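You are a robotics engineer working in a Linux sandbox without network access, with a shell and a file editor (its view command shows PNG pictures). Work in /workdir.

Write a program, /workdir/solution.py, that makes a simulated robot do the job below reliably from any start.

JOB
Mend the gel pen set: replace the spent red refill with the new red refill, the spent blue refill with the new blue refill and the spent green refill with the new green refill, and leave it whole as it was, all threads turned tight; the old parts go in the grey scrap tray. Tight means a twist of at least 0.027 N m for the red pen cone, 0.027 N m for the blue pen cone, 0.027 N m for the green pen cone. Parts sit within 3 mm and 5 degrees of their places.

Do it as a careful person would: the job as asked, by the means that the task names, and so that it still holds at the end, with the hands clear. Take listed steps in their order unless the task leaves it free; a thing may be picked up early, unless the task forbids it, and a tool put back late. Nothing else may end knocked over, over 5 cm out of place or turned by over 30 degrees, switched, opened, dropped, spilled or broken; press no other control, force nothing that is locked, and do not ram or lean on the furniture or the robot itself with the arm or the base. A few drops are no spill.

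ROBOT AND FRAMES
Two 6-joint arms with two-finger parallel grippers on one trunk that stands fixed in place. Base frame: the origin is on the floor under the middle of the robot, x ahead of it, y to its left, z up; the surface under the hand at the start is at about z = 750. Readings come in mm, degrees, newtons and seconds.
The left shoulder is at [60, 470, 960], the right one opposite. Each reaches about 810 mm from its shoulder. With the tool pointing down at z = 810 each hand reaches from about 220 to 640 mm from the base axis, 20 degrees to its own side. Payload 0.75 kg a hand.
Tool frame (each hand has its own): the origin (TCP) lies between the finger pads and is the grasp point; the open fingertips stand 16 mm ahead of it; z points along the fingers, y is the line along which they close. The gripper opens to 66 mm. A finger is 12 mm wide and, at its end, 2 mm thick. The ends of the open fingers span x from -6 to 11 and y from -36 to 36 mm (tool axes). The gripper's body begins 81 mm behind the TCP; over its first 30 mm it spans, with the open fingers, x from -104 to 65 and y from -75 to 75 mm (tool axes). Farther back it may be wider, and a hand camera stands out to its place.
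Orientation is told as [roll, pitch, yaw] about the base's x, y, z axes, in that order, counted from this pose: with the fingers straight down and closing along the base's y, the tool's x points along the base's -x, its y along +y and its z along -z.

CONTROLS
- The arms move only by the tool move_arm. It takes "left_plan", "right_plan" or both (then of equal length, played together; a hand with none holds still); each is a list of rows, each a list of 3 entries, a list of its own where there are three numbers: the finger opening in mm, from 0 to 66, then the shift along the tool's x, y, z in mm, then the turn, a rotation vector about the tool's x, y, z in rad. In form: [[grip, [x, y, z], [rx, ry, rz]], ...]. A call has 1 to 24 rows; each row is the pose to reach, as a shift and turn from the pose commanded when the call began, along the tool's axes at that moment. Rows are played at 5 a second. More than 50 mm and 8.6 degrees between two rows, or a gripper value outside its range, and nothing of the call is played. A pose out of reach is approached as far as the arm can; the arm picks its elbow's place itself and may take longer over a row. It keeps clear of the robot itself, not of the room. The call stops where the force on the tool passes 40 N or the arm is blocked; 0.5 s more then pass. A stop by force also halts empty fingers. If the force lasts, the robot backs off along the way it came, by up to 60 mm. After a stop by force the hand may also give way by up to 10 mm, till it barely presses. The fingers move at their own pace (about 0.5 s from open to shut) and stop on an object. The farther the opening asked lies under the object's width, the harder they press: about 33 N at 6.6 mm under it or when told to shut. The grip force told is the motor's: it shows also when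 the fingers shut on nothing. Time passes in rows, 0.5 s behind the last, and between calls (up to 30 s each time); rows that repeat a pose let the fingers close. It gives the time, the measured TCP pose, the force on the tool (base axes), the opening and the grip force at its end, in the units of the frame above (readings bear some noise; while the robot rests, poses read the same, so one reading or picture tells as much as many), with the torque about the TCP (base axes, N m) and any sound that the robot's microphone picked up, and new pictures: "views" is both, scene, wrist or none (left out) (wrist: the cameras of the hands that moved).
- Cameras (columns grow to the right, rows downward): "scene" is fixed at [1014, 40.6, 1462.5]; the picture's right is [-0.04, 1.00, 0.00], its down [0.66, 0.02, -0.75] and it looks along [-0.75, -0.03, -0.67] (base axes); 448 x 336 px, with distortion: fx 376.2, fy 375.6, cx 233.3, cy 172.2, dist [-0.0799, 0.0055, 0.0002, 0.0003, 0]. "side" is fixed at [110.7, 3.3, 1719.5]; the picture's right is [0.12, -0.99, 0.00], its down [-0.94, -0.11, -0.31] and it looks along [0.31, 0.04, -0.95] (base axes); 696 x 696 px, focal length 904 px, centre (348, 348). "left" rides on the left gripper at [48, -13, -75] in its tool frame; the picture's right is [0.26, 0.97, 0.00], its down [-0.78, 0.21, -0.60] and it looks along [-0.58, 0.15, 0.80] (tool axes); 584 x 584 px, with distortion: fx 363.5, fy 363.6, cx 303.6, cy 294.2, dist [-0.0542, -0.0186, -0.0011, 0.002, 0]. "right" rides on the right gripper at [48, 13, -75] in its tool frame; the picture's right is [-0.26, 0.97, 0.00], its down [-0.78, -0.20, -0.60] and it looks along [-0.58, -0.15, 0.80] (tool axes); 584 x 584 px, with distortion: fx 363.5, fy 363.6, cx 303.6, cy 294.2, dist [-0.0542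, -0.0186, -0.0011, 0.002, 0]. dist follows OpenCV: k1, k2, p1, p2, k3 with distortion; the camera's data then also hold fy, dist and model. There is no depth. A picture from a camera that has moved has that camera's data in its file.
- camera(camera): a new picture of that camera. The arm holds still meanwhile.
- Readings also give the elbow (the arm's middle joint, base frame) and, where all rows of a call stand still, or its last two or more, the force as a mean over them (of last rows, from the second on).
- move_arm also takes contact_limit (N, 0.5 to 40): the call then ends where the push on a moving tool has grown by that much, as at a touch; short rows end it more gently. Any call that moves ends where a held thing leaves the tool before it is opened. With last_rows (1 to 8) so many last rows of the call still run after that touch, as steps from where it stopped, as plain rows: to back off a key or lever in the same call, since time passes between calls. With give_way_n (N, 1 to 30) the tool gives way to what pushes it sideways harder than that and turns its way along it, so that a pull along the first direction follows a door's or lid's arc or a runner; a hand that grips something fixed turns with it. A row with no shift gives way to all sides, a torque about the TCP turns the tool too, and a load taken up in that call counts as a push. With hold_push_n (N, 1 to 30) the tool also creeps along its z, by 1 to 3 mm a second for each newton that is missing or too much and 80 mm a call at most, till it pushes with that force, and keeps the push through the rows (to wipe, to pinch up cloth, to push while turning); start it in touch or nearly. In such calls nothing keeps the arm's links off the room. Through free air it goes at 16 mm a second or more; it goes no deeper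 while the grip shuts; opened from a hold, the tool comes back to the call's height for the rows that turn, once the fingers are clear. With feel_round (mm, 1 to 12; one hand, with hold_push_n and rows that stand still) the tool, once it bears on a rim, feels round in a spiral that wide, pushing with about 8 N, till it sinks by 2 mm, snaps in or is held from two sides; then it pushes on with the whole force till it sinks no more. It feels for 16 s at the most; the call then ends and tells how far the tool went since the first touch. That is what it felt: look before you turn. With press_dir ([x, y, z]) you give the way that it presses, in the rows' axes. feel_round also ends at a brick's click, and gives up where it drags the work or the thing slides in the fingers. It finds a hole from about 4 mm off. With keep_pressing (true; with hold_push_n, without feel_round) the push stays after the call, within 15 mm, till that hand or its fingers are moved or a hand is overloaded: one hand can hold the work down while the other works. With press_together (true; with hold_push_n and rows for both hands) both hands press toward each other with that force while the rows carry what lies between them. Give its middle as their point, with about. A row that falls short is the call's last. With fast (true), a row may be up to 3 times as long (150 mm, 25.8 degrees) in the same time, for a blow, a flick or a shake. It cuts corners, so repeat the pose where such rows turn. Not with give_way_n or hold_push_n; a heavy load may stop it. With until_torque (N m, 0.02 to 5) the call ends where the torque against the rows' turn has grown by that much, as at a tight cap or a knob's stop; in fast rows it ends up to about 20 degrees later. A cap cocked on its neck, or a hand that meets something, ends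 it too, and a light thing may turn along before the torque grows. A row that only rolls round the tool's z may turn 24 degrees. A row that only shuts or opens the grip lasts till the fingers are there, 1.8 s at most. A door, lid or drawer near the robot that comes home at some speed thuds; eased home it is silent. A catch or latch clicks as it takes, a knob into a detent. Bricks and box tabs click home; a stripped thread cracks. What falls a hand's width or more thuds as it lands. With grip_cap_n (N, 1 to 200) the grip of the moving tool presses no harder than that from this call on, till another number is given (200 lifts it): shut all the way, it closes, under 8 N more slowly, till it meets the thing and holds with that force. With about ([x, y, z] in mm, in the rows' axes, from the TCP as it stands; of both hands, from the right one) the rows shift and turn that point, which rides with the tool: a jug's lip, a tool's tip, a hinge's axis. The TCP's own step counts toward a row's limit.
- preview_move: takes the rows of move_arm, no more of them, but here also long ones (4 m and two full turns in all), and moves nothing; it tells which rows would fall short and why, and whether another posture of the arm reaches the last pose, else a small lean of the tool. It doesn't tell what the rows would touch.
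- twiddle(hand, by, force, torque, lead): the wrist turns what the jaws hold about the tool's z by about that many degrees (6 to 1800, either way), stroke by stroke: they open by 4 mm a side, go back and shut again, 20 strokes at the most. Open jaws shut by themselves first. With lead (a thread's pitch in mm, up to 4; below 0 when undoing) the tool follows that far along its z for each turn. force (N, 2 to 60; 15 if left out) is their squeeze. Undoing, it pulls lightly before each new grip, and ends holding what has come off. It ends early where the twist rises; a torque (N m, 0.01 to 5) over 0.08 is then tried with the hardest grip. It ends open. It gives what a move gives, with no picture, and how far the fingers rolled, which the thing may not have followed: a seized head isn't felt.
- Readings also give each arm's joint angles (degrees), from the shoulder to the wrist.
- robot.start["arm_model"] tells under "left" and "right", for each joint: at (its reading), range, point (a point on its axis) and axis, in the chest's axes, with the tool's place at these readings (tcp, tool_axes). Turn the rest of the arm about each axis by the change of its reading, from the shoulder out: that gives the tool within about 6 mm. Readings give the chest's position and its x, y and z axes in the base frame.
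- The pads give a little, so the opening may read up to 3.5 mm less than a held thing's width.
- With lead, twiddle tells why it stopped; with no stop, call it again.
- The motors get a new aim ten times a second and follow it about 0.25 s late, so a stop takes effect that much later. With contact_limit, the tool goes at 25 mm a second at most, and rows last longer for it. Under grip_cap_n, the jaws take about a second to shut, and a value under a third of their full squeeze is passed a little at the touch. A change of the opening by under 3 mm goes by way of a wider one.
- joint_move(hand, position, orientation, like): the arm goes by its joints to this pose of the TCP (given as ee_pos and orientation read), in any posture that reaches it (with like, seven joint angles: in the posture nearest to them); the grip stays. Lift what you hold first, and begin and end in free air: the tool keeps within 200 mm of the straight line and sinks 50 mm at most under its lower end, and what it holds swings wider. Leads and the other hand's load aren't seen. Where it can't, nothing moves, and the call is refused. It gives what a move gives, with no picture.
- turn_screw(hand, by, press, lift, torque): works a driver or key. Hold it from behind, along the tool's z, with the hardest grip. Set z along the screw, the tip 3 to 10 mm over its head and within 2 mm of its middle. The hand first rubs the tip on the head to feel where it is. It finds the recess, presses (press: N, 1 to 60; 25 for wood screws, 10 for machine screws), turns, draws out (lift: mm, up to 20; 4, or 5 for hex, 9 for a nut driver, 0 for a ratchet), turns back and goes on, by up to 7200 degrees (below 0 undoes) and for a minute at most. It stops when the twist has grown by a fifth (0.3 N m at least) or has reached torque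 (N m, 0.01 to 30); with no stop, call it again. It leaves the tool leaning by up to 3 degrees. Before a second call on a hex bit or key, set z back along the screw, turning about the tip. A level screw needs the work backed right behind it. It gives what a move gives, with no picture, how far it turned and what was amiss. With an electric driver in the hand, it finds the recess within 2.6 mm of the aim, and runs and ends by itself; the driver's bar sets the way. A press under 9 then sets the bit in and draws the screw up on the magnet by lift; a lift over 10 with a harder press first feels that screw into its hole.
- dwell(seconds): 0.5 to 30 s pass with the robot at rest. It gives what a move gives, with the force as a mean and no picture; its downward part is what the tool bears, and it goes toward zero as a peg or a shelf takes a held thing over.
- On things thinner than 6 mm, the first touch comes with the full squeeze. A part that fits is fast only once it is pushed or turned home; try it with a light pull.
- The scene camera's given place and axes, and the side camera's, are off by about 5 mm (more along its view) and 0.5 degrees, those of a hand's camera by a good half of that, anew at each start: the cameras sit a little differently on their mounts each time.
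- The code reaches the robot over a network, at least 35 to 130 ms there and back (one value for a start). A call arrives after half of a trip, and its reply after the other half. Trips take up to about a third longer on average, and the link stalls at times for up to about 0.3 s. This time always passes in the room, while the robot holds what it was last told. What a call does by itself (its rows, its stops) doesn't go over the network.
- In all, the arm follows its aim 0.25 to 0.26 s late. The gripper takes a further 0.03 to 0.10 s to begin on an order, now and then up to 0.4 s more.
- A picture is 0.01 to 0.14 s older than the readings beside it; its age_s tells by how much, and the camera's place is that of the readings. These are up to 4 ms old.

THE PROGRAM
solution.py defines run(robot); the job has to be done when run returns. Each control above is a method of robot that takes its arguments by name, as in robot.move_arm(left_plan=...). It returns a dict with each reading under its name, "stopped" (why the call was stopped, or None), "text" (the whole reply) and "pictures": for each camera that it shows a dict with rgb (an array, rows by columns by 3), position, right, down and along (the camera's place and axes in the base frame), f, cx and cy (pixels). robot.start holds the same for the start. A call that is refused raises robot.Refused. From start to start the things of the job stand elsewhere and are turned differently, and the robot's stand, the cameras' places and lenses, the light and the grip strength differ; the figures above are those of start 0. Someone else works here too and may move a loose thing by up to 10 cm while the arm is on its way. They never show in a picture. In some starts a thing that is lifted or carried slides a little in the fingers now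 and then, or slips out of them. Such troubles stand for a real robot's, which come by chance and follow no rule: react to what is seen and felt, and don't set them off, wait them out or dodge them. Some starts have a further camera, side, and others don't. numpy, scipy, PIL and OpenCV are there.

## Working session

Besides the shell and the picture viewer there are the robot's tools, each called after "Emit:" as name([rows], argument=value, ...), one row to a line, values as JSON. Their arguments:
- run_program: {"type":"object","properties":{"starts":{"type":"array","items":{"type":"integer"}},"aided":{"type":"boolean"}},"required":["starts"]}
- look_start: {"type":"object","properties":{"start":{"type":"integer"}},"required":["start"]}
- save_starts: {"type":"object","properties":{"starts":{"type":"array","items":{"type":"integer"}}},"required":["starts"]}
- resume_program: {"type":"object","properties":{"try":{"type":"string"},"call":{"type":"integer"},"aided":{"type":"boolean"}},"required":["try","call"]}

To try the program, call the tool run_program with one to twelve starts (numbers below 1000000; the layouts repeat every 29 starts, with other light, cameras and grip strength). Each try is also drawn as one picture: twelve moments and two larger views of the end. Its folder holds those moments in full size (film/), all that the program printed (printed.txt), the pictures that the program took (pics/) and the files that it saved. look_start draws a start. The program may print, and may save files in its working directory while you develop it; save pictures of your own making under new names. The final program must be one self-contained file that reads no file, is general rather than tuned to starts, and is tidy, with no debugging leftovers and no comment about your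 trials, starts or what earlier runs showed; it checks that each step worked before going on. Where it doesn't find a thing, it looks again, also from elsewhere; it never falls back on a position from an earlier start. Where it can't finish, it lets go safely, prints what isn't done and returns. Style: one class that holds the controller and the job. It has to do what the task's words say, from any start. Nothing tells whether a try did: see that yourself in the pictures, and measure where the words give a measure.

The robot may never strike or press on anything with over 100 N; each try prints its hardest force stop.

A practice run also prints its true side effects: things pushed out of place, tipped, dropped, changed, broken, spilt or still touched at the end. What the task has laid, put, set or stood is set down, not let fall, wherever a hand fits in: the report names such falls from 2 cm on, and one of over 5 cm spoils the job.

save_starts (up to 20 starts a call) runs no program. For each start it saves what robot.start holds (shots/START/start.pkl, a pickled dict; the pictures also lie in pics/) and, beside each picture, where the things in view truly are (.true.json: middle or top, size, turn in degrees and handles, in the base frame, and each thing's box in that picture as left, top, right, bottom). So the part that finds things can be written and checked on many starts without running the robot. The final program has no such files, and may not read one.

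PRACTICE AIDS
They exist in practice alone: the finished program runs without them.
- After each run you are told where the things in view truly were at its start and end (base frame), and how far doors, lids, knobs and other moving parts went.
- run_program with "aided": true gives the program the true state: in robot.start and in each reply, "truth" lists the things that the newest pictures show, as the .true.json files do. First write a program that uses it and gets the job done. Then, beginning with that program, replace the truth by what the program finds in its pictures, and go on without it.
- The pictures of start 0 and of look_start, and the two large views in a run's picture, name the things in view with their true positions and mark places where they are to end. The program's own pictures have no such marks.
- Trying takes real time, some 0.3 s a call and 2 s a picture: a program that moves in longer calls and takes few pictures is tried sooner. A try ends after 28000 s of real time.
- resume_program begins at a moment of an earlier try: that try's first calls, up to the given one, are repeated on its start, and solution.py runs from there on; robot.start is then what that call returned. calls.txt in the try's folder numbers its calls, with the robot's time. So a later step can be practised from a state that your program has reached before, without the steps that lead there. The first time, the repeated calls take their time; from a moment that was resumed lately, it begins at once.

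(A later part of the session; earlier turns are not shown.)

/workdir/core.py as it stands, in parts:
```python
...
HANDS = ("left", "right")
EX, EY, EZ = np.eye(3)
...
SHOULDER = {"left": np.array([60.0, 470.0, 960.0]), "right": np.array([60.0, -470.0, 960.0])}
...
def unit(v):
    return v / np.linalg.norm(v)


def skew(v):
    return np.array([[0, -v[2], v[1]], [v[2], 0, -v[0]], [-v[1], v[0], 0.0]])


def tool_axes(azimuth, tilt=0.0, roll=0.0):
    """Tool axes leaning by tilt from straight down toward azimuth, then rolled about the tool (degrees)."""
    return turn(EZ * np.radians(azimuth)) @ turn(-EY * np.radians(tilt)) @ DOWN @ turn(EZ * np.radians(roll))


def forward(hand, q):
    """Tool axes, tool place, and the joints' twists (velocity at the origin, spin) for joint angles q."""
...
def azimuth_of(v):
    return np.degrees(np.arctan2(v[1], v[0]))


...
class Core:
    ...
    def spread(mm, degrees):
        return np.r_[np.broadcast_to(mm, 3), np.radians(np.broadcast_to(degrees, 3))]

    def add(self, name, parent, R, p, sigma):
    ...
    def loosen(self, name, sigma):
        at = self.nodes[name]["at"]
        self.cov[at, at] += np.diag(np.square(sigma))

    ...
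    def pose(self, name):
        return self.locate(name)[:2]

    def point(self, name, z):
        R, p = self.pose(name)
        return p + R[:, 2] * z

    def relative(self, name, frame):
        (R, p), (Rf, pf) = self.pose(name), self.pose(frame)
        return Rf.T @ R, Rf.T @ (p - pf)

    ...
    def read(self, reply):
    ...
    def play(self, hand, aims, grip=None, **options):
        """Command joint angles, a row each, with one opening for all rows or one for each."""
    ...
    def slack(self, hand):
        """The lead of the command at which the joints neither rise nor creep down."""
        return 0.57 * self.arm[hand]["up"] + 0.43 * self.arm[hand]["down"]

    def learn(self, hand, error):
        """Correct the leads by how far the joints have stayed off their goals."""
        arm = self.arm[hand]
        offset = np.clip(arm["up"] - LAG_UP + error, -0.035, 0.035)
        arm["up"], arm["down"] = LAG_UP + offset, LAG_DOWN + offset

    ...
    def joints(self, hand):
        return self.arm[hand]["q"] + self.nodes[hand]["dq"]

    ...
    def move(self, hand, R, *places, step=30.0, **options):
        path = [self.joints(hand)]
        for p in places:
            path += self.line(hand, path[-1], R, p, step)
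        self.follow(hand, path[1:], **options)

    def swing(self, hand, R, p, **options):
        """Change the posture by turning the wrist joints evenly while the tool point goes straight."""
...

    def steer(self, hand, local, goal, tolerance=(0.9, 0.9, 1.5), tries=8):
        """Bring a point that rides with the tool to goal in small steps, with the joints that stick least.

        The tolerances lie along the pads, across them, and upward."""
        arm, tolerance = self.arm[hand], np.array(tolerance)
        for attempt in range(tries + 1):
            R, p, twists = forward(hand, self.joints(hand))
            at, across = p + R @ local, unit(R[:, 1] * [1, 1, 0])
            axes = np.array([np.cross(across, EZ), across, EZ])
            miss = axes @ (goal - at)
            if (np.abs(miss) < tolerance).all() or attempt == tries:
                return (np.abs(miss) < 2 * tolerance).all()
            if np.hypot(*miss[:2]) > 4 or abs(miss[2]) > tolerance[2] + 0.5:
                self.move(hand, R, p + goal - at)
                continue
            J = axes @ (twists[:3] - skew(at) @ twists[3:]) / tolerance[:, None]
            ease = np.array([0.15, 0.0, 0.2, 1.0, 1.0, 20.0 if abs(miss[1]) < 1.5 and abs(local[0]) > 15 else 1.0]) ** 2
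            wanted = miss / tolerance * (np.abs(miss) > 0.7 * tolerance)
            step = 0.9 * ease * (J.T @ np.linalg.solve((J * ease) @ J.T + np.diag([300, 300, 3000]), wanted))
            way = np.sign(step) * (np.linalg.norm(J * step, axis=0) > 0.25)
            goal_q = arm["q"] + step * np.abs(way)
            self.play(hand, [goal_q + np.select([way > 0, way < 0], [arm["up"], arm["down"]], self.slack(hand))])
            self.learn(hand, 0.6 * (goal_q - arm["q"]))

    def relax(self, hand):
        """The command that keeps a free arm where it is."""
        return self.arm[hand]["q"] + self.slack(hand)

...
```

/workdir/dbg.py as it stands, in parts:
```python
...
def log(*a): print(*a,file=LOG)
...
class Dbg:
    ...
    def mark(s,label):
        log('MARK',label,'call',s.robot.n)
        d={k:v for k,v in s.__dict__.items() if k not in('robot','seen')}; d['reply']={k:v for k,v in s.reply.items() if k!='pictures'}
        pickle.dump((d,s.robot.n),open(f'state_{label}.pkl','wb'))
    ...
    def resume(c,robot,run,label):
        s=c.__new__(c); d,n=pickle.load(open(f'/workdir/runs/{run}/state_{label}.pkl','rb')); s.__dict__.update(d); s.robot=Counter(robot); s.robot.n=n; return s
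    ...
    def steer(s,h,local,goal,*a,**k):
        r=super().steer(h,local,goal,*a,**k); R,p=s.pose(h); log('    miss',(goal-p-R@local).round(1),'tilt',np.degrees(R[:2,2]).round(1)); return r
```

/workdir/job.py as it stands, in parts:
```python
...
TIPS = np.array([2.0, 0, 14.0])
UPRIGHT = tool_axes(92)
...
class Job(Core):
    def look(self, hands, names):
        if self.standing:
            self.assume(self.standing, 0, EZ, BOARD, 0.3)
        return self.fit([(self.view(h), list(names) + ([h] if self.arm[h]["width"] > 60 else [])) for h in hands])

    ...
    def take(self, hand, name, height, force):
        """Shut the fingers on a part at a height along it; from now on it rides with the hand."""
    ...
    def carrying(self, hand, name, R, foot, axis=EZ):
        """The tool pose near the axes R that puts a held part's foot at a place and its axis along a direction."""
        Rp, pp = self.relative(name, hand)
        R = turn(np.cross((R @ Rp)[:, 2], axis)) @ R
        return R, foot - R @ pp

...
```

```bash
cd /workdir && cat runs/019_start1/solution.py; echo ------; cat runs/021_start1/solution.py; echo -----; cat runs/022_start1/solution.py; cat lg.sh last.sh mont.py crop.py
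```

```text
import sys; sys.path.insert(0,'/workdir')
from dbg import *
from job import *
class X(Dbg,Job): pass
def run(robot):
    s=X(Counter(robot)); sp=s.spread; s.standing=None
    yc=[t['centre'][1] for t in robot.start['truth'] if t['name']=='blue pen barrel'][0]
    s.add('stand',None,np.eye(3),np.array([460.,yc,804]),sp(0,0))
    for c,y in HOLE.items():
        s.add(c+' barrel','stand',np.eye(3),np.array([0,y,-37.]),sp([.1,.1,.1],[.3,.3,0]))
        s.add(c+' cap',c+' barrel',np.eye(3),111*EZ,sp(0,0)); s.add(c+' cone',c+' barrel',np.eye(3),113*EZ,sp(0,0))
    s.work=np.array([330.,70,759]); s.yc=yc
    s.move('left',tool_axes(-20,10),np.array([380.,yc+120,1000])); s.look(['left'],s.landmarks())
    s.swing('left',UPRIGHT,np.array([300.,230,1000]))
    s.move('right',tool_axes(30,20),np.array([380.,yc-80,980])); s.look(['right'],s.landmarks())
    s.focus=['red pen barrel','red pen cap','red pen cone']
    s.grip_barrel('red'); s.to_work('red'); s.mark('work')
    pen=['red barrel','red cap']
    s.move('left',UPRIGHT,s.point('red cap',75)); s.look(['left','right'],pen)
    s.move('left',UPRIGHT,s.point('red cap',60),grip=22)
    s.come_over(UPRIGHT,'red cap',22,pen)
    s.take('left','red cap',22,200)
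    R0,p=s.pose('left'); s.move('left',R0,p+42*EZ,step=6,learn=False); s.look(['left','right'],pen+['red cone'])
    s.park('red cap',np.array([285.,225,759])); s.stand_firm('red'); s.mark('uncapped')
    pen=['red barrel','red cone']
    s.move('left',UPRIGHT,s.point('red cone',50),grip=18); s.look(['left'],pen)
    s.roll(300,18)
    s.come_over(WOUND,'red cone',6.0,pen); s.mark('atcone')
    for k in range(3):
        s.roll(-300,0,1.2,grip_cap_n=15); s.loosen('red cone',sp([.2,.2,1.5],[1,1,0])); s.look(['left','right'],pen)
        if k<2:
            s.roll(300,17); s.look(['left'],pen); s.steer('left',TIPS,s.point('red cone',6),0.9,1.5)
    s.take('left','red cone',6,15); s.mark('stroked')
    R0,p=s.pose('left'); s.move('left',R0,p+28*EZ,step=6,learn=False); s.look(['left','right'],pen)
    assert 8<s.arm['left']['width']<10.1
    s.park('red cone',np.array([285.,175,759])); s.mark('unconed')
    s.move('left',UPRIGHT,s.point('red barrel',160),grip=66); s.look(['left','right'],['red barrel'])
    s.swing('left',tool_axes(-50,30),s.point('red barrel',150)+[-10,15,0],grip=66); s.look(['left'],['red barrel']); s.mark('seen')
    s.move('left',tool_axes(-50,30),s.point('red barrel',110)+[-40,50,0],grip=66); s.look(['left'],['red barrel']); s.mark('seen2')
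------
import sys; sys.path.insert(0,'/workdir')
from dbg import *
from job import *
class X(Dbg,Job): pass
def run(robot):
    s=X.resume(robot,'019_start1','unconed'); sp=s.spread
    for c,y in (('red',170),('green',220),('blue',270)): s.add(c+' refill',None,np.eye(3),np.array([400.,s.yc+y,759]),sp([2,2,.2],[.5,.5,0]))
    s.add('tray',None,np.eye(3),np.array([390.,s.yc-235,763]),sp(0,0))
    s.add('red cone',None,np.eye(3),np.array([287.,173,759]),sp([1.5,1.5,.3],0))
    s.focus=['red pen barrel','spent red refill','new red refill']
    s.move('left',UPRIGHT,np.array([300.,250,1000])); s.swing('left',tool_axes(-60,25),np.array([330.,250,1000]))
    s.put_back('red'); s.mark('back')
    s.draw_spent('red'); s.mark('drawn')
    s.scrap('red'); s.mark('scrapped')
    s.rest('left')
    s.grip_barrel('red'); s.to_work('red'); s.mark('work2')
    s.fetch_refill('red'); s.mark('fetched')
    s.over_neck('red'); s.mark('over')
-----
import sys; sys.path.insert(0,'/workdir')
from dbg import *
from job import *
class X(Dbg,Job): pass
def run(robot):
    s=X.resume(robot,'021_start1','over'); sp=s.spread
    s.focus=['new red refill']
    N=['red refill','red barrel']
    def rel(tag):
        R,p=s.relative(*N); log('   >>',tag,'foot in barrel',s.pose(N[1])[0]@(p-121*EZ),'tilt',np.degrees(s.pose(N[0])[0][:2,2]-s.pose(N[1])[0][:2,2]),'in hand',s.relative(N[0],'left')[1])
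    s.loosen(N[0],sp(1.5,[1,1,0])); s.loosen('left',np.radians([.3]*6)); s.look(['left','right'],N); rel('first')
    R0=tool_axes(azimuth_of(s.work-SHOULDER['left']),15)
    for off in ([0,0],[0.8,0],[0,-1.3],[-1.8,0],[0,0]):
        R,p=s.carrying('left',N[0],R0,s.point(N[1],130),s.pose(N[1])[0][:,2])
        s.move('left',R,p,step=6); s.move('left',R,p-5*EZ+np.r_[off,0],step=3); s.loosen(N[0],sp(.5,[.5,.5,0])); s.look(['left','right'],N); rel('above')
        s.steer('left',s.relative(N[0],'left')[1],s.point(N[1],124)+np.r_[off,0],0.35,2.0); s.look(['left','right'],N); rel('steered')
        R,p=s.pose('left'); s.move('left',R,p-9*EZ,step=3,learn=False); s.loosen(N[0],sp(.5,[.5,.5,0])); s.look(['left','right'],N); rel('down')
    s.mark('pecked')
sed -e 's/  */ /g' -e 's/\[ /[/g' -e 's/ \]/]/g' -e 's/TRUE //' -e 's/\.0\([],]\)/\1/g' -e 's/\.0 / /g' ${1:-$(/workdir/last.sh)}/log.txt | sed -e "${3:-s/lag \[[^]]*\] //}" | cut -c1-${2:-230}
ls -d /workdir/runs/* | tail -${1:-1} | head -1
import sys,glob
from PIL import Image, ImageDraw
# mont.py out cols scale files...
out,cols,sc=sys.argv[1],int(sys.argv[2]),float(sys.argv[3]); fs=sys.argv[4:]
ims=[Image.open(f).convert('RGB') for f in fs]
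w=int(max(i.width for i in ims)*sc);h=int(max(i.height for i in ims)*sc)
W=Image.new('RGB',(w*cols,h*((len(ims)+cols-1)//cols)))
for k,(i,f) in enumerate(zip(ims,fs)):
    i=i.resize((int(i.width*sc),int(i.height*sc)),Image.LANCZOS)
    ImageDraw.Draw(i).text((3,3),f.split('/')[-1],fill=(255,255,0))
    W.paste(i,(w*(k%cols),h*(k//cols)))
W.save(out)
import sys
from PIL import Image, ImageDraw
# crop.py out scale file:x0,y0,x1,y1 ...
out,sc=sys.argv[1],int(sys.argv[2]); ims=[]
for a in sys.argv[3:]:
    f,b=a.split(':'); b=[int(v) for v in b.split(',')]
    i=Image.open(f).convert('RGB').crop(b); i=i.resize((i.width*sc,i.height*sc),Image.BICUBIC)
    d=ImageDraw.Draw(i)
    for x in range((b[0]+19)//20*20,b[2],20): d.line([((x-b[0]+.5)*sc,0),((x-b[0]+.5)*sc,6)],fill='yellow'); d.text(((x-b[0])*sc,6),str(x),fill='yellow')
    for y in range((b[1]+19)//20*20,b[3],20): d.line([(0,(y-b[1]+.5)*sc),(6,(y-b[1]+.5)*sc)],fill='yellow'); d.text((7,(y-b[1])*sc),str(y),fill='yellow')
    ims.append(i)
W=Image.new('RGB',(sum(i.width for i in ims),max(i.height for i in ims)));x=0
for i in ims: W.paste(i,(x,0)); x+=i.width
W.save(out)
```

View /workdir/start0/pics/000_scene.png

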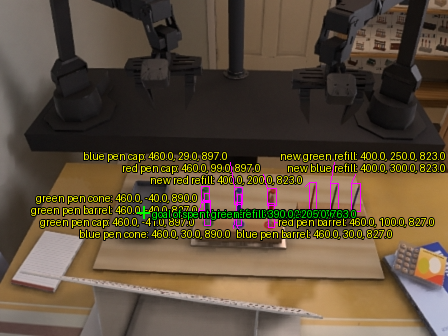

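View /workdir/start0/pics/000_side.png

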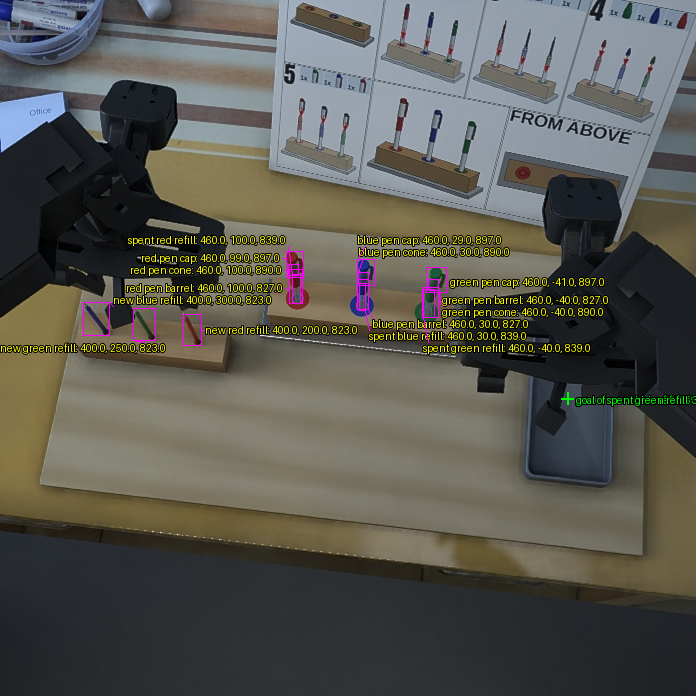

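```bash
cd /workdir && ls runs runs/022_start1 | head -80; ./lg.sh runs/022_start1 200 | tail -50; cat shots/0/pics/000_scene.true.json | head -c 5000
```

```text
runs:
003_start0
004_start0
005_start0
006_start0
007_start0
008_start0
009_start0
010_start0
011_start0
012_start0
012_start1
013_start0
014_start0
014_start3
015_start1
016_start1
017_start1
018_start0
018_start3
018_start7
019_start1
019_start2
020_start2
021_start1
022_start1

runs/022_start1:
calls.txt
film
film.png
fit041_left.jpg
fit041_right.jpg
fit042_left.jpg
fit042_right.jpg
fit043_left.jpg
fit043_right.jpg
fit044_left.jpg
fit044_right.jpg
fit045_left.jpg
fit045_right.jpg
fit046_left.jpg
fit046_right.jpg
fit047_left.jpg
fit047_right.jpg
fit048_left.jpg
fit048_right.jpg
fit049_left.jpg
fit049_right.jpg
fit050_left.jpg
fit050_right.jpg
fit051_left.jpg
fit051_right.jpg
fit052_left.jpg
fit052_right.jpg
fit053_left.jpg
fit053_right.jpg
fit054_left.jpg
fit054_right.jpg
fit055_left.jpg
fit055_right.jpg
fit056_left.jpg
fit056_right.jpg
log.txt
pics
printed.txt
solution.py
state_pecked.pkl
 fit049 ['left', 'right'] red refill 59/72, red barrel 35/52
 red refill [332, 71, 952] y -95 t 0 est mid [334.3 68.6 948.2] tilt [0.5 -1.]
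 >> steered foot in barrel [0.18 -1.28 4.19] tilt [0.05 -0.14] in hand [32.83 0.38 117.88]
200 move l t 186.1 p [334.8 67.7 998.9] F [1.8 -2.3 7.9] Tz 0 w 4.2 27.6 
 fit050 ['left', 'right'] red refill 59/77, red barrel 34/48
 red refill [334, 70, 944] y -95 t 1 est mid [336.2 67.7 940.5] tilt [-0. -1.]
 >> down foot in barrel [1.77 -2.01 -3.45] tilt [-0.58 -0.09] in hand [33.76 0.52 117.71]
203 move l t 187.4 p [334.8 69.7 1010.8] F [0.7 -1.6 -5.] Tz 0.03 w 4.2 28.4 
204 move l t 188.4 p [333.5 69.9 1006.7] F [6.7 -9.4 2.] Tz -0.01 w 4.2 27.7 
 fit051 ['left', 'right'] red refill 60/72, red barrel 36/48
 red refill [333, 71, 952] y -96 t 0 est mid [335. 69. 948.2] tilt [0.8 -1.]
 >> above foot in barrel [-0.27 -0.75 4.26] tilt [0.23 -0.18] in hand [34.02 0.41 117.32]
207 steer l t 189.3 p [332.3 69.3 1006.] F [3. -5.7 1.6] Tz 0.02 w 4.2 28 
208 steer l t 190.2 p [331.5 71.2 1005.3] F [-1.9 3.5 -2.4] Tz 0 w 4.2 28.2 
209 steer l t 190.9 p [333.4 70.3 1005.9] F [0.2 -0.8 1.2] Tz -0.04 w 4.2 28.3 
210 steer l t 191.6 p [333.6 69.9 1006.1] F [3.1 -3.2 0.9] Tz -0.04 w 4.2 27.7 
211 steer l t 192.4 p [332.3 70.3 1005.8] F [0. 0.7 -1.2] Tz -0.06 w 4.2 28.3 
212 steer l t 193.1 p [332.7 69.6 1006.1] F [0.4 -0.7 0.4] Tz -0.01 w 4.2 28 
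213 steer l t 193.9 p [332.8 69.6 1006.1] F [3.8 -4. 1.8] Tz 0.03 w 4.2 27.4 
214 steer l t 194.6 p [332. 70.7 1004.1] F [4.9 -6.3 2.7] Tz 0 w 4.2 28 
 miss [0.9 -0.9 1.] tilt [8.5 -13.]
 fit052 ['left', 'right'] red refill 44/56, red barrel 35/57
 red refill [331, 73, 950] y -96 t 1 est mid [332.8 70.4 945.6] tilt [1.1 -1.4]
 >> steered foot in barrel [-2.62 0.78 1.62] tilt [0.6 -0.68] in hand [34.07 0.38 117.35]
217 move l t 196.1 p [332.4 68.9 998.] F [3.1 -3.4 9.4] Tz -0.02 w 4.2 28 
 fit053 ['left', 'right'] red refill 52/68, red barrel 34/56
 red refill [331, 71, 944] y -96 t 1 est mid [332.6 69.5 940.3] tilt [0.9 -1.4]
 >> down foot in barrel [-2.72 -0.23 -3.57] tilt [0.45 -0.64] in hand [35.37 0.43 117.25]
220 move l t 197.4 p [334.7 70.9 1010.9] F [0.4 -1.6 -5.1] Tz 0 w 4.2 28.1 
221 move l t 198.4 p [334.6 70.1 1008.] F [7.1 -9.3 1.9] Tz -0.02 w 4.2 28 
 fit054 ['left', 'right'] red refill 59/72, red barrel 35/48
 red refill [334, 71, 953] y -95 t 1 est mid [335.3 69.8 949.5] tilt [0.8 -0.8]
 >> above foot in barrel [0.3 -0.71 5.58] tilt [0.39 -0.15] in hand [36.05 0.28 117.25]
224 move l t 199.3 p [333.1 71.1 1006.] F [6.8 -9.1 1.4] Tz -0.03 w 4.2 27.2 
225 steer l t 200.1 p [334.2 70.7 1006.5] F [0.2 0.9 0.2] Tz 0 w 4.2 28.1 
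226 steer l t 200.8 p [333.4 70.6 1006.4] F [0.9 -2.2 1.] Tz -0.02 w 4.2 27.9 
227 steer l t 201.5 p [333.4 70.7 1006.3] F [2.7 -3.2 0.7] Tz -0.01 w 4.2 27.9 
228 steer l t 202.3 p [333.4 70.8 1006.2] F [3. -3.9 1.7] Tz 0.01 w 4.2 28.1 
229 steer l t 203 p [333.4 70.9 1006.2] F [2.6 -1.6 1.2] Tz -0.02 w 4.2 27.7 
230 steer l t 203.8 p [333.4 70.9 1006.1] F [0.1 0.6 -0.8] Tz 0.01 w 4.2 28.3 
231 steer l t 204.5 p [334.7 70.4 1005.8] F [3.9 -4.9 1.9] Tz 0 w 4.2 28.2 
 miss [-1.8 1. -0.2] tilt [9.9 -14.]
 fit055 ['left', 'right'] red refill 57/74, red barrel 35/48
 red refill [335, 71, 950] y -95 t 0 est mid [336.2 69.8 947.5] tilt [0.2 -0.6]
 >> steered foot in barrel [1.82 -1.04 3.5] tilt [-0.17 -0.06] in hand [36.12 0.29 117.22]
234 move l t 206 p [335.2 68.4 999.5] F [4.4 -4.6 10.2] Tz -0.01 w 4.2 28.2 
 fit056 ['left', 'right'] red refill 56/79, red barrel 33/48
 red refill [335, 70, 944] y -95 t 1 est mid [336.5 68.6 940.5] tilt [0. -0.5]
 >> down foot in barrel [2.01 -2. -3.42] tilt [-0.53 0.16] in hand [37.32 0.52 117.17]
MARK pecked call 236
{"time_s": 0.0, "things": [{"name": "red pen barrel", "centre": [460.0, 100.0, 827.0], "size": [11.0, 11.0, 121.0], "yaw": -90.0, "tilt": 0, "foot_top_z": [767.0, 888.0], "box": [268, 203, 274, 227]}, {"name": "new red refill", "centre": [400.0, 200.0, 823.0], "size": [5.0, 5.0, 128.0], "yaw": -90.0, "tilt": 0, "foot_top_z": [759.0, 887.0], "box": [309, 182, 316, 209]}, {"name": "blue pen barrel", "centre": [460.0, 30.0, 827.0], "size": [11.0, 11.0, 121.0], "yaw": -90.0, "tilt": 0, "foot_top_z": [767.0, 888.0], "box": [236, 202, 241, 225]}, {"name": "new blue refill", "centre": [400.0, 300.0, 823.0], "size": [5.0, 5.0, 128.0], "yaw": -90.0, "tilt": 0, "foot_top_z": [759.0, 887.0], "box": [351, 183, 360, 211]}, {"name": "green pen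 barrel", "centre": [460.0, -40.0, 827.0], "size": [11.0, 11.0, 121.0], "yaw": -90.0, "tilt": 0, "foot_top_z": [767.0, 888.0], "box": [204, 200, 210, 225]}, {"name": "new green refill", "centre": [400.0, 250.0, 823.0], "size": [5.0, 5.0, 128.0], "yaw": -90.0, "tilt": 0, "foot_top_z": [759.0, 887.0], "box": [330, 183, 338, 210]}, {"name": "red pen cone", "centre": [460.0, 100.0, 890.0], "size": [10.0, 10.0, 19.0], "yaw": -90.0, "tilt": 0, "foot_top_z": [880.0, 899.0]}, {"name": "red pen cap", "centre": [460.0, 99.0, 897.0], "size": [15.0, 12.0, 37.0], "yaw": -90.0, "tilt": 0, "foot_top_z": [878.0, 915.0], "box": [267, 188, 276, 205]}, {"name": "blue pen cone", "centre": [460.0, 30.0, 890.0], "size": [10.0, 10.0, 19.0], "yaw": -90.0, "tilt": 0, "foot_top_z": [880.0, 899.0], "box": [237, 194, 241, 202]}, {"name": "blue pen cap", "centre": [460.0, 29.0, 897.0], "size": [15.0, 12.0, 37.0], "yaw": -90.0, "tilt": 0, "foot_top_z": [878.0, 915.0], "box": [234, 187, 242, 204]}, {"name": "green pen cone", "centre": [460.0, -40.0, 890.0], "size": [10.0, 10.0, 19.0], "yaw": -90.0, "tilt": 0, "foot_top_z": [880.0, 899.0], "box": [204, 193, 209, 201]}, {"name": "green pen cap", "centre": [460.0, -41.0, 897.0], "size": [15.0, 12.0, 37.0], "yaw": -90.0, "tilt": 0, "foot_top_z": [878.0, 915.0], "box": [201, 186, 209, 202]}, {"name": "spent red refill", "centre": [460.0, 100.0, 839.0], "size": [5.0, 5.0, 128.0], "yaw": -90.0, "tilt": 0, "foot_top_z": [775.0, 903.0]}, {"name": "spent blue refill", "centre": [460.0, 30.0, 839.0], "size": [5.0, 5.0, 128.0], "yaw": -90.0, "tilt": 0, "foot_top_z": [775.0, 903.0]}, {"name": "spent green refill", "centre": [460.0, -40.0, 839.0], "size": [5.0, 5.0, 128.0], "yaw": -90.0, "tilt": 0, "foot_top_z": [775.0, 903.0]}, {"name": "grey scrap tray", "top": [390.0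, -205.0, 763.0], "size": [84.0, 174.0], "yaw": -90.0}]}
```

```bash
cd /workdir && python mont.py m.png 2 0.7 runs/022_start1/fit054_left.jpg runs/022_start1/fit054_right.jpg runs/021_start1/fit03[01]_left.jpg; ls runs/021_start1 runs/019_start1 | tr '\n' ' '; cat runs/021_start1/printed.txt | tail -30
```

```text
runs/019_start1: calls.txt film film.png fit001_left.jpg fit002_right.jpg fit003_right.jpg fit004_right.jpg fit005_right.jpg fit006_left.jpg fit006_right.jpg fit007_left.jpg fit008_left.jpg fit008_right.jpg fit009_left.jpg fit009_right.jpg fit010_left.jpg fit011_left.jpg fit012_left.jpg fit013_left.jpg fit014_left.jpg fit014_right.jpg fit015_left.jpg fit015_right.jpg fit016_left.jpg fit017_left.jpg fit017_right.jpg fit018_left.jpg fit019_left.jpg fit019_right.jpg fit020_left.jpg fit020_right.jpg fit021_left.jpg fit022_left.jpg fit023_left.jpg fit023_right.jpg fit024_left.jpg fit025_left.jpg log.txt pics printed.txt solution.py state_atcone.pkl state_seen.pkl state_seen2.pkl state_stroked.pkl state_uncapped.pkl state_unconed.pkl state_work.pkl  runs/021_start1: calls.txt film film.png fit023_left.jpg fit023_right.jpg fit024_left.jpg fit025_left.jpg fit026_left.jpg fit027_left.jpg fit027_right.jpg fit028_left.jpg fit028_right.jpg fit029_left.jpg fit029_right.jpg fit030_left.jpg fit031_left.jpg fit032_right.jpg fit033_right.jpg fit034_right.jpg fit035_left.jpg fit036_left.jpg fit037_left.jpg fit038_left.jpg fit039_left.jpg fit039_right.jpg fit040_left.jpg fit040_right.jpg log.txt pics printed.txt solution.py state_back.pkl state_drawn.pkl state_fetched.pkl state_over.pkl state_scrapped.pkl state_work2.pkl 
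```

View /workdir/m.png

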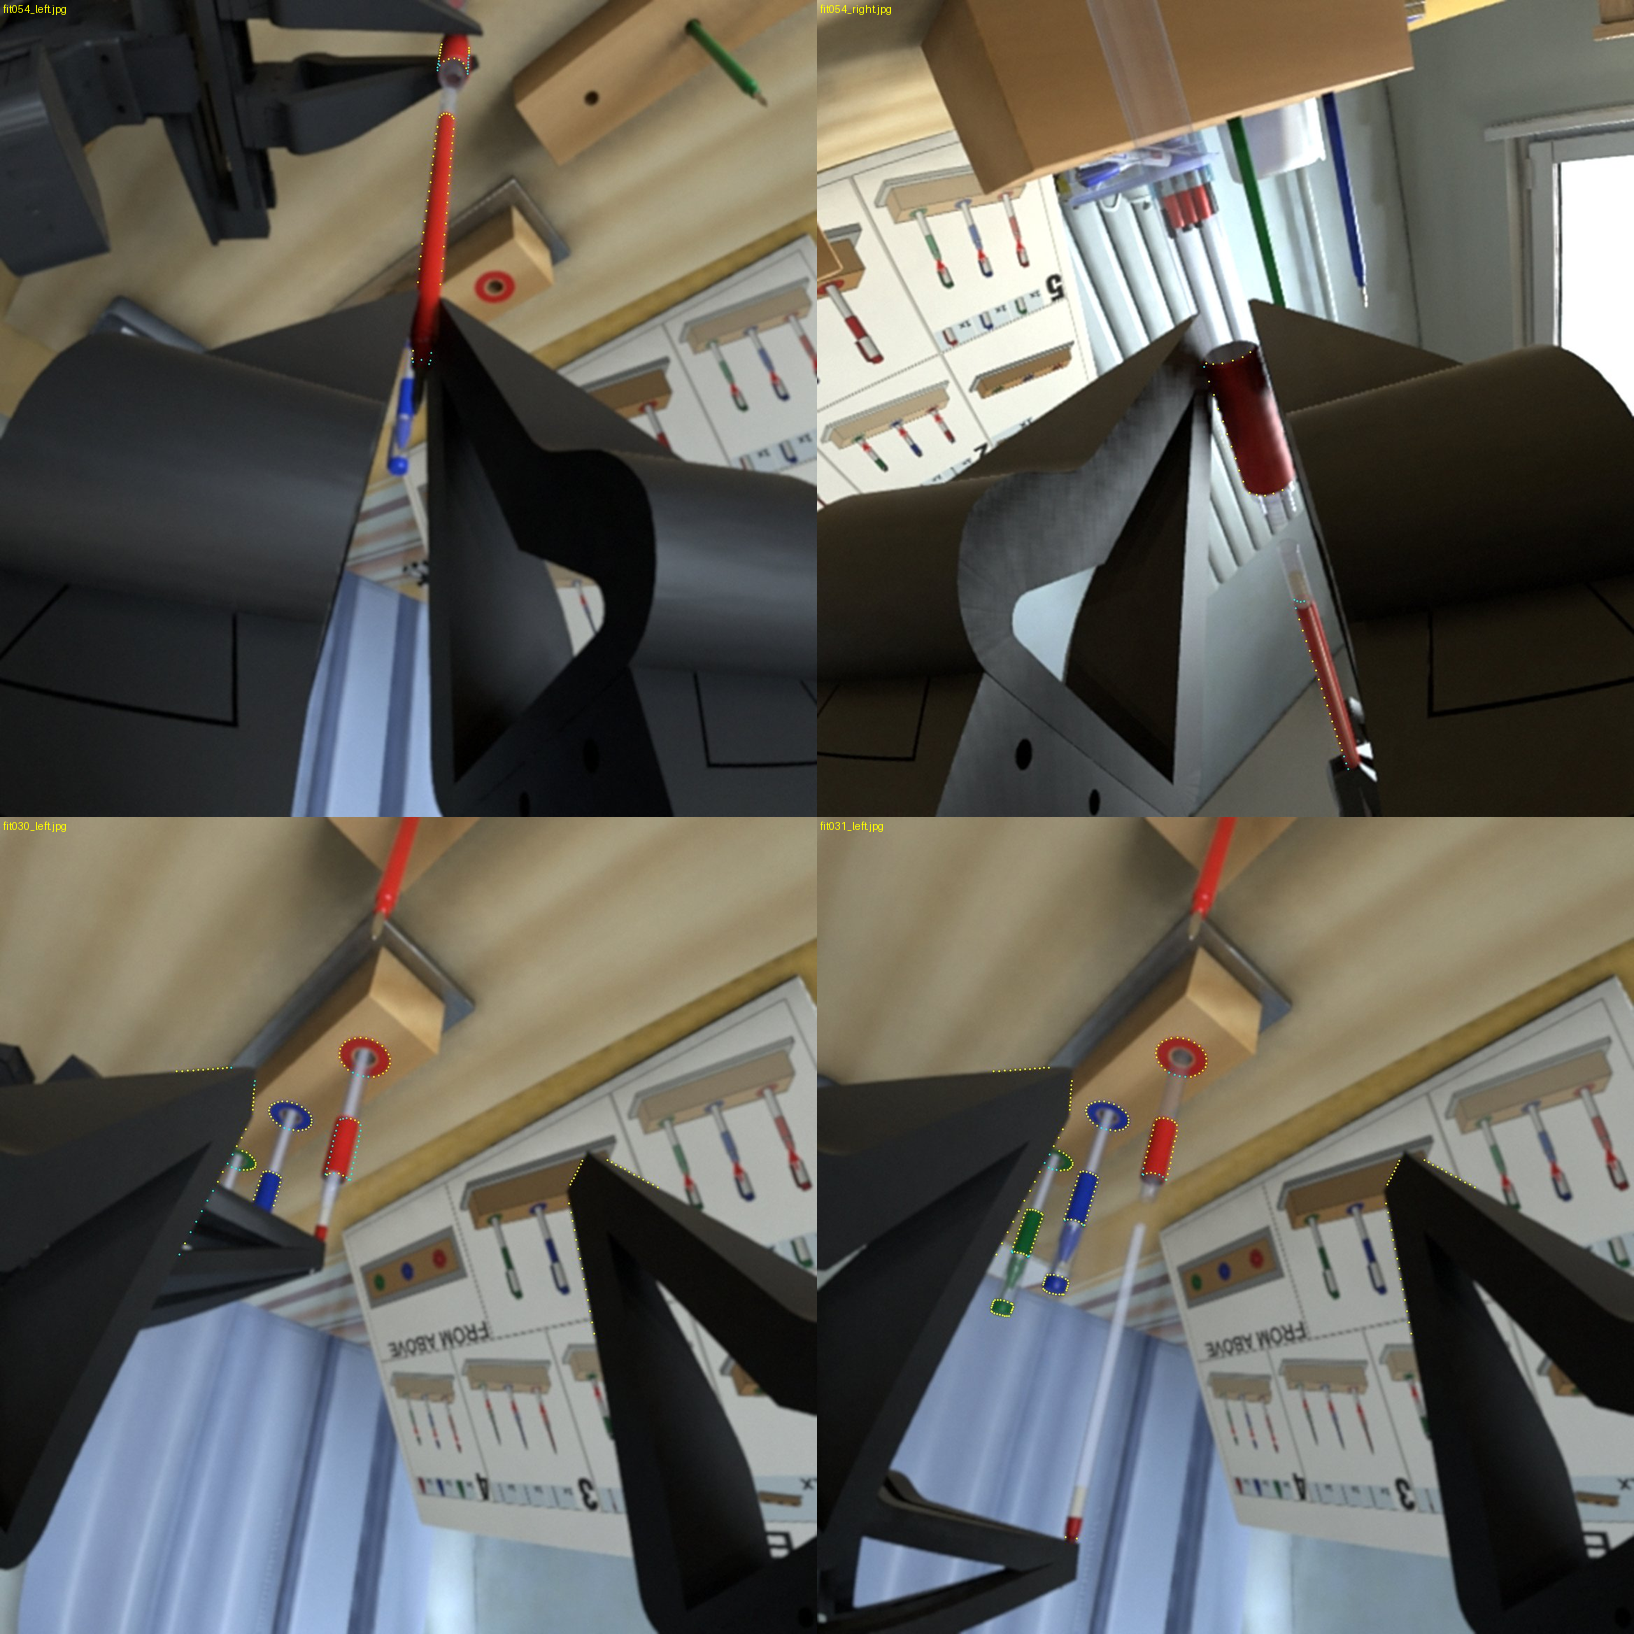

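```bash
cd /workdir && ./lg.sh runs/022_start1 200 | head -48; ls runs/021_start1/pics | head; cat runs/021_start1/calls.txt | tail -5
```

```text
 fit041 ['left', 'right'] red refill 60/72, red barrel 36/48
 red refill [330, 72, 951] y -97 t 2 est mid [332.1 69.6 947.4] tilt [-1.4 0.5]
 >> first foot in barrel [1.14 -1.53 3.47] tilt [-1.57 1.26] in hand [32.69 0.25 117.43]
168 move l t 169.6 p [330.3 70.6 1010.7] F [-5.5 7.1 -2.4] Tz 0.01 w 4.2 27.5 
169 move l t 170.5 p [331.6 70.2 1006.1] F [-0.9 0.4 2.5] Tz 0 w 4.2 27.8 
 fit042 ['left', 'right'] red refill 58/71, red barrel 36/56
 red refill [330, 72, 952] y -97 t 0 est mid [332.6 69.6 948.4] tilt [0.4 -1.]
 >> above foot in barrel [-0.53 -0.01 4.36] tilt [0.27 -0.14] in hand [32.77 0.26 117.37]
172 steer l t 171.4 p [332.1 69.7 1006.1] F [-3.5 2.9 -2.4] Tz 0.02 w 4.2 28.2 
173 steer l t 172.2 p [332.2 69.8 1006.1] F [3.1 -3.4 1.1] Tz -0.01 w 4.2 27.8 
174 steer l t 172.9 p [332.2 69.8 1006.1] F [3. -5. 1.] Tz -0.03 w 4.2 28.2 
175 steer l t 173.7 p [331.8 70.2 1005.4] F [5. -6.4 2.7] Tz -0.01 w 4.2 28.2 
 miss [-0.2 -0.3 -0.6] tilt [9. -12.5]
 fit043 ['left', 'right'] red refill 57/71, red barrel 36/56
 red refill [331, 72, 951] y -97 t 0 est mid [333.2 69.9 947.7] tilt [0.4 -0.9]
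 >> steered foot in barrel [-0.11 0.14 3.74] tilt [0.17 -0.11] in hand [32.77 0.26 117.4]
178 move l t 175.2 p [331.3 70.4 997.2] F [-0.9 -0.9 3.3] Tz 0.02 w 4.2 27.6 
 fit044 ['left', 'right'] red refill 57/72, red barrel 35/58
 red refill [331, 72, 942] y -97 t 1 est mid [332.9 70.1 939.5] tilt [0.2 -0.9]
 >> down foot in barrel [-0.21 0.32 -4.5] tilt [0.01 -0.11] in hand [32.76 0.35 117.37]
181 move l t 176.5 p [331.8 70.8 1010.8] F [0.8 -1.2 -4.3] Tz 0 w 4.2 28.1 
182 move l t 177.4 p [331.4 69.5 1006.8] F [0.4 0. 3.4] Tz 0.05 w 4.2 27.5 
 fit045 ['left', 'right'] red refill 57/72, red barrel 36/56
 red refill [331, 71, 952] y -96 t 1 est mid [333. 68.8 948.8] tilt [0.2 -0.8]
 >> above foot in barrel [-0.25 -1.28 4.84] tilt [0. -0.02] in hand [32.39 0.52 117.46]
185 steer l t 178.3 p [331.4 71.7 1002.7] F [6.2 -7.5 2.2] Tz -0.02 w 4.2 28.3 
186 steer l t 179.1 p [331.2 69.8 1003.9] F [-1.6 3.5 -3.7] Tz 0.01 w 4.2 28.1 
187 steer l t 179.8 p [332. 70.2 1004.] F [4.3 -5.4 0.5] Tz -0.02 w 4.2 28.3 
 miss [-0.2 0.2 0.8] tilt [9.1 -12.6]
 fit046 ['left', 'right'] red refill 58/72, red barrel 35/56
 red refill [331, 72, 949] y -97 t 1 est mid [333.8 69.8 946.1] tilt [-0.1 -0.9]
 >> steered foot in barrel [0.81 -0.26 2.12] tilt [-0.33 -0.12] in hand [32.38 0.49 117.51]
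190 move l t 181.3 p [331.8 70.2 995.4] F [0.9 -1.3 4.2] Tz 0.03 w 4.2 28.5 
 fit047 ['left', 'right'] red refill 57/73, red barrel 36/56
 red refill [332, 72, 941] y -96 t 1 est mid [333.8 69.8 937.7] tilt [-0.4 -0.7]
 >> down foot in barrel [0.7 -0.04 -6.23] tilt [-0.77 0.23] in hand [32.79 0.43 117.54]
193 move l t 182.7 p [333.8 69. 1010.3] F [-5.3 6.9 -2.4] Tz -0.02 w 4.2 27.4 
194 move l t 183.6 p [333.2 68.6 1008.1] F [0.6 -0.4 4.4] Tz -0.02 w 4.2 27.5 
 fit048 ['left', 'right'] red refill 58/73, red barrel 34/51
 red refill [332, 70, 953] y -95 t 0 est mid [334.2 68.2 949.6] tilt [0.6 -0.9]
 >> above foot in barrel [-0.11 -1.68 5.6] tilt [0.15 -0.03] in hand [32.81 0.39 117.77]
197 move l t 184.5 p [332.8 69. 1006.5] F [2.7 -3.4 3.8] Tz -0.02 w 4.2 28.1 
 miss [0.1 -0.2 -1.2] tilt [8.9 -12.5]
 fit049 ['left', 'right'] red refill 59/72, red barrel 35/52
 red refill [332, 71, 952] y -95 t 0 est mid [334.3 68.6 948.2] tilt [0.5 -1.]
 >> steered foot in barrel [0.18 -1.28 4.19] tilt [0.05 -0.14] in hand [32.83 0.38 117.88]
200 move l t 186.1 p [334.8 67.7 998.9] F [1.8 -2.3 7.9] Tz 0 w 4.2 27.6 
 fit050 ['left', 'right'] red refill 59/77, red barrel 34/48
108_left.json
108_left.png
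109_right.json
109_right.png
111_left.json
111_left.png
122_left.json
122_left.png
127_left.json
127_left.png
161 166.8 s camera
162 167.0 s camera
163 168.2 s move_arm
164 168.3 s camera
165 168.3 s camera
```

```bash
cd /workdir && python - <<'E'
import re
s=open('core.py').read()
old=s[s.index('    def steer('):s.index('    def relax(')]
new='''    def sinking(self, hand, local):
        """The way that a point of the tool goes, for each millimetre down, when the shoulder alone lowers it; and the angle for that."""
        R, p, twists = forward(hand, self.joints(hand))
        way = twists[:3, 1] + np.cross(twists[3:, 1], p + R @ local)
        return way / -way[2], -1 / way[2]

    def steer(self, hand, local, goal, tolerance=(0.9, 0.9, 1.5), above=0.0, tries=8):
        """Bring a point that rides with the tool to goal, or so far above that it would sink to goal, with the joints that stick least.

        The tolerances lie along the pads, across them, and upward. Tells how many steps it took."""
        arm, tolerance = self.arm[hand], np.array(tolerance)
        way_down = self.sinking(hand, local)[0]
        goal = goal - above * way_down
        for attempt in range(tries):
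            R, p, twists = forward(hand, self.joints(hand))
            at, across = p + R @ local, unit(R[:, 1] * [1, 1, 0])
            axes = np.array([np.cross(across, EZ), across, EZ])
            axes[:2, 2] = axes[:2] @ way_down * (above > 0)
            miss = axes @ (goal - at)
            if (np.abs(miss) < tolerance).all():
                return attempt
            if np.hypot(*miss[:2]) > 4 or abs(miss[2]) > tolerance[2] + 0.5:
                self.move(hand, R, p + goal - at)
                continue
            J = axes @ (twists[:3] - skew(at) @ twists[3:]) / tolerance[:, None]
            ease = np.array([0.15, 0.0, 0.2, 1.0, 1.0, 20.0 if abs(miss[1]) < 1.5 and abs(local[0]) > 15 else 1.0]) ** 2
            wanted = miss / tolerance * (np.abs(miss) > 0.7 * tolerance)
            step = 0.9 * ease * (J.T @ np.linalg.solve((J * ease) @ J.T + np.diag([300, 300, 3000]), wanted))
            if abs(miss[2]) > tolerance[2]:
                step[1] -= 0.7 * miss[2] * self.sinking(hand, local)[1]
            way = np.sign(step) * (np.linalg.norm(J * step, axis=0) > 0.25)
            goal_q = arm["q"] + step * np.abs(way)
            self.play(hand, [goal_q + np.select([way > 0, way < 0], [arm["up"], arm["down"]], self.slack(hand))])
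            self.learn(hand, 0.6 * (goal_q - arm["q"]))
        return tries

    def sink(self, hand, local, depth, force):
        """Lower a point of the tool by the shoulder alone, in small steps, until it has sunk by depth or bears a force; tell how far it sank."""
        arm, rate = self.arm[hand], self.sinking(hand, local)[1]
        first, aim, free = arm["q"][1], self.relax(hand), None
        aim[1] = first + arm["up"][1]
        for _ in range(int(depth / 2) + 6):
            aim = aim + 2.0 * rate * np.eye(6)[1]
            self.play(hand, [aim])
            sunk = (arm["q"][1] - first) / rate
            if free is None and sunk > 0.3:
                free = arm["force"][2]
            if sunk > depth or arm["force"][2] > (4.0 if free is None else free) + force:
                break
        return sunk

'''
s=s.replace(old,new)
open('core.py','w').write(s)
j=open('job.py').read()
j+='''
    def insert(self, colour):
        refill, barrel = colour + " refill", colour + " barrel"
        R0 = tool_axes(azimuth_of(self.work - SHOULDER["left"]), 15)
        for attempt in range(8):
            for _ in range(3):
                self.loosen(refill, self.spread(0.2, [0.3, 0.3, 0]))
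                self.look(HANDS, [refill, barrel])
                foot = self.relative(refill, "left")[1]
                if self.steer("left", foot, self.point(barrel, 121), (0.55, 0.45, 1.5), above=4.5) == 0:
                    break
            height = self.relative(refill, barrel)[1][2] - 121
            if self.sink("left", foot, height + 4, 3.0) > height + 4:
                break
            R, p = self.carrying("left", refill, R0, self.point(barrel, 125.5), self.pose(barrel)[0][:, 2])
            self.move("left", R, p + 5 * EZ, p, step=5)
        self.look(HANDS, [refill, barrel])
        R, p = self.carrying("left", refill, R0, self.point(barrel, 20), self.pose(barrel)[0][:, 2])
        self.move("left", R, p + 30 * EZ, step=8, learn=False)
        self.look(HANDS, [refill, barrel])
        R, p = self.carrying("left", refill, R0, self.point(barrel, 20), self.pose(barrel)[0][:, 2])
        self.move("left", R, p, step=6, learn=False)
        self.look(HANDS, [refill, barrel])
        self.play("left", [self.relax("left")], 16)
        self.add(refill, barrel, np.eye(3), 8 * EZ, self.spread(0.3, 0))
        self.move("left", R, p + 45 * EZ, step=12)
        self.look(HANDS, [refill, barrel])

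    def pick(self, name, height, force):
        """Take a part that stands on the board."""
        self.swing("left", UPRIGHT, np.r_[self.point(name, 0)[:2], 935], grip=22)
        self.move("left", UPRIGHT, self.point(name, height + 50) - UPRIGHT @ TIPS)
        self.look(["left"], [name])
        self.move("left", UPRIGHT, self.point(name, height + 20) - UPRIGHT @ TIPS, self.point(name, height + 4) - UPRIGHT @ TIPS, step=12)
        self.look(["left"], [name])
        self.steer("left", TIPS, self.point(name, height), (0.9, 1.2, 1.2))
        self.take("left", name, height, force)
        R, p = self.pose("left")
        self.move("left", R, p + 20 * EZ, step=8)
        self.move("left", R, np.r_[p[:2], 935])
        self.look(["left"], [name])

    def bring_over(self, name, barrel, height):
        for z in (150, height):
            R, p = self.carrying("left", name, UPRIGHT, self.point(barrel, z), self.pose(barrel)[0][:, 2])
            self.move("left", R, p, step=30 if z > 149 else 6)
            self.look(HANDS, [name, barrel])
'''
open('job.py','w').write(j)
d=open('dbg.py').read()
d=d.replace("log('    miss',(goal-p-R@local).round(1),'tilt',np.degrees(R[:2,2]).round(1)); return r","log('    miss',(goal-p-R@local).round(1),'tilt',np.degrees(R[:2,2]).round(1),'steps',r); return r")
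open('dbg.py','w').write(d)
E
cat > solution.py <<'E'
import sys; sys.path.insert(0,'/workdir')
from dbg import *
from job import *
class X(Dbg,Job): pass
def run(robot):
    s=X.resume(robot,'021_start1','over'); sp=s.spread
    s.focus=['new red refill','red pen barrel','red pen cone']
    s.loosen('red refill',sp(2.5,[1,1,0])); s.loosen('left',np.radians([.3]*6))
    s.insert('red'); s.mark('inserted')
    s.pick('red cone',5.5,15); s.mark('conepicked')
    s.bring_over('red cone','red barrel',140); s.mark('coneover')
E
```

```text
(no output)
```

Emit:
resume_program(try="021_start1", call=165, aided=true)

```text
start 1: the program ran to its end; ended at 225 s after 83 calls; force stops 0; side effects: gel red is still touched; gel red cone is still touched; picture: runs/023_start1/film.png
truly, at the start (base frame, mm): red pen barrel middle [460.0, 0.0, 827.0], turned -90.0 degrees; new red refill middle [400.0, 100.0, 823.0], turned -90.0 degrees; blue pen barrel middle [460.0, -70.0, 827.0], turned -90.0 degrees; new blue refill middle [400.0, 200.0, 823.0], turned -90.0 degrees; green pen barrel middle [460.0, -140.0, 827.0], turned -90.0 degrees; new green refill middle [400.0, 150.0, 823.0], turned -90.0 degrees; red pen cone middle [460.0, 0.0, 890.0], turned -90.0 degrees; red pen cap middle [460.0, -1.0, 897.0], turned -90.0 degrees; blue pen cone middle [460.0, -70.0, 890.0], turned -90.0 degrees; blue pen cap middle [460.0, -72.0, 897.0], turned -90.0 degrees; green pen cone middle [460.0, -140.0, 890.0], turned -90.0 degrees; green pen cap middle [460.0, -141.0, 897.0], turned -90.0 degrees; spent red refill middle [460.0, 0.0, 839.0], turned -90.0 degrees; spent green refill middle [460.0, -140.0, 839.0], turned -90.0 degrees; grey scrap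 tray top [390.0, -305.0, 763.0], turned -90.0 degrees; gel pen work board middle [400.0, -70.0, 774.0], turned -90.0 degrees
truly, at the end (base frame, mm): red pen barrel middle [333.0, 72.0, 820.0], turned -66.0 degrees; new red refill middle [332.0, 72.0, 831.0], turned -95.0 degrees; blue pen barrel middle [460.0, -70.0, 827.0], turned -90.0 degrees; new blue refill middle [400.0, 200.0, 823.0], turned -90.0 degrees; green pen barrel middle [460.0, -140.0, 827.0], turned -90.0 degrees; new green refill middle [400.0, 150.0, 823.0], turned -90.0 degrees; red pen cone middle [335.0, 71.0, 909.0], turned 102.0 degrees; red pen cap middle [284.0, 223.0, 777.0], turned -70.0 degrees; blue pen cone middle [460.0, -70.0, 890.0], turned -90.0 degrees; blue pen cap middle [460.0, -71.0, 897.0], turned -90.0 degrees; green pen cone middle [460.0, -140.0, 890.0], turned -90.0 degrees; green pen cap middle [460.0, -141.0, 897.0], turned -90.0 degrees; spent red refill middle [384.0, -293.0, 766.0], turned -90.0 degrees; spent blue refill middle [460.0, -70.0, 839.0], turned -90.0 degrees; grey scrap tray top [390.0, -302.0, 763.0], turned -90.0 degrees; gel pen work board middle [400.0, -70.0, 774.0], turned -90.0 degrees
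```

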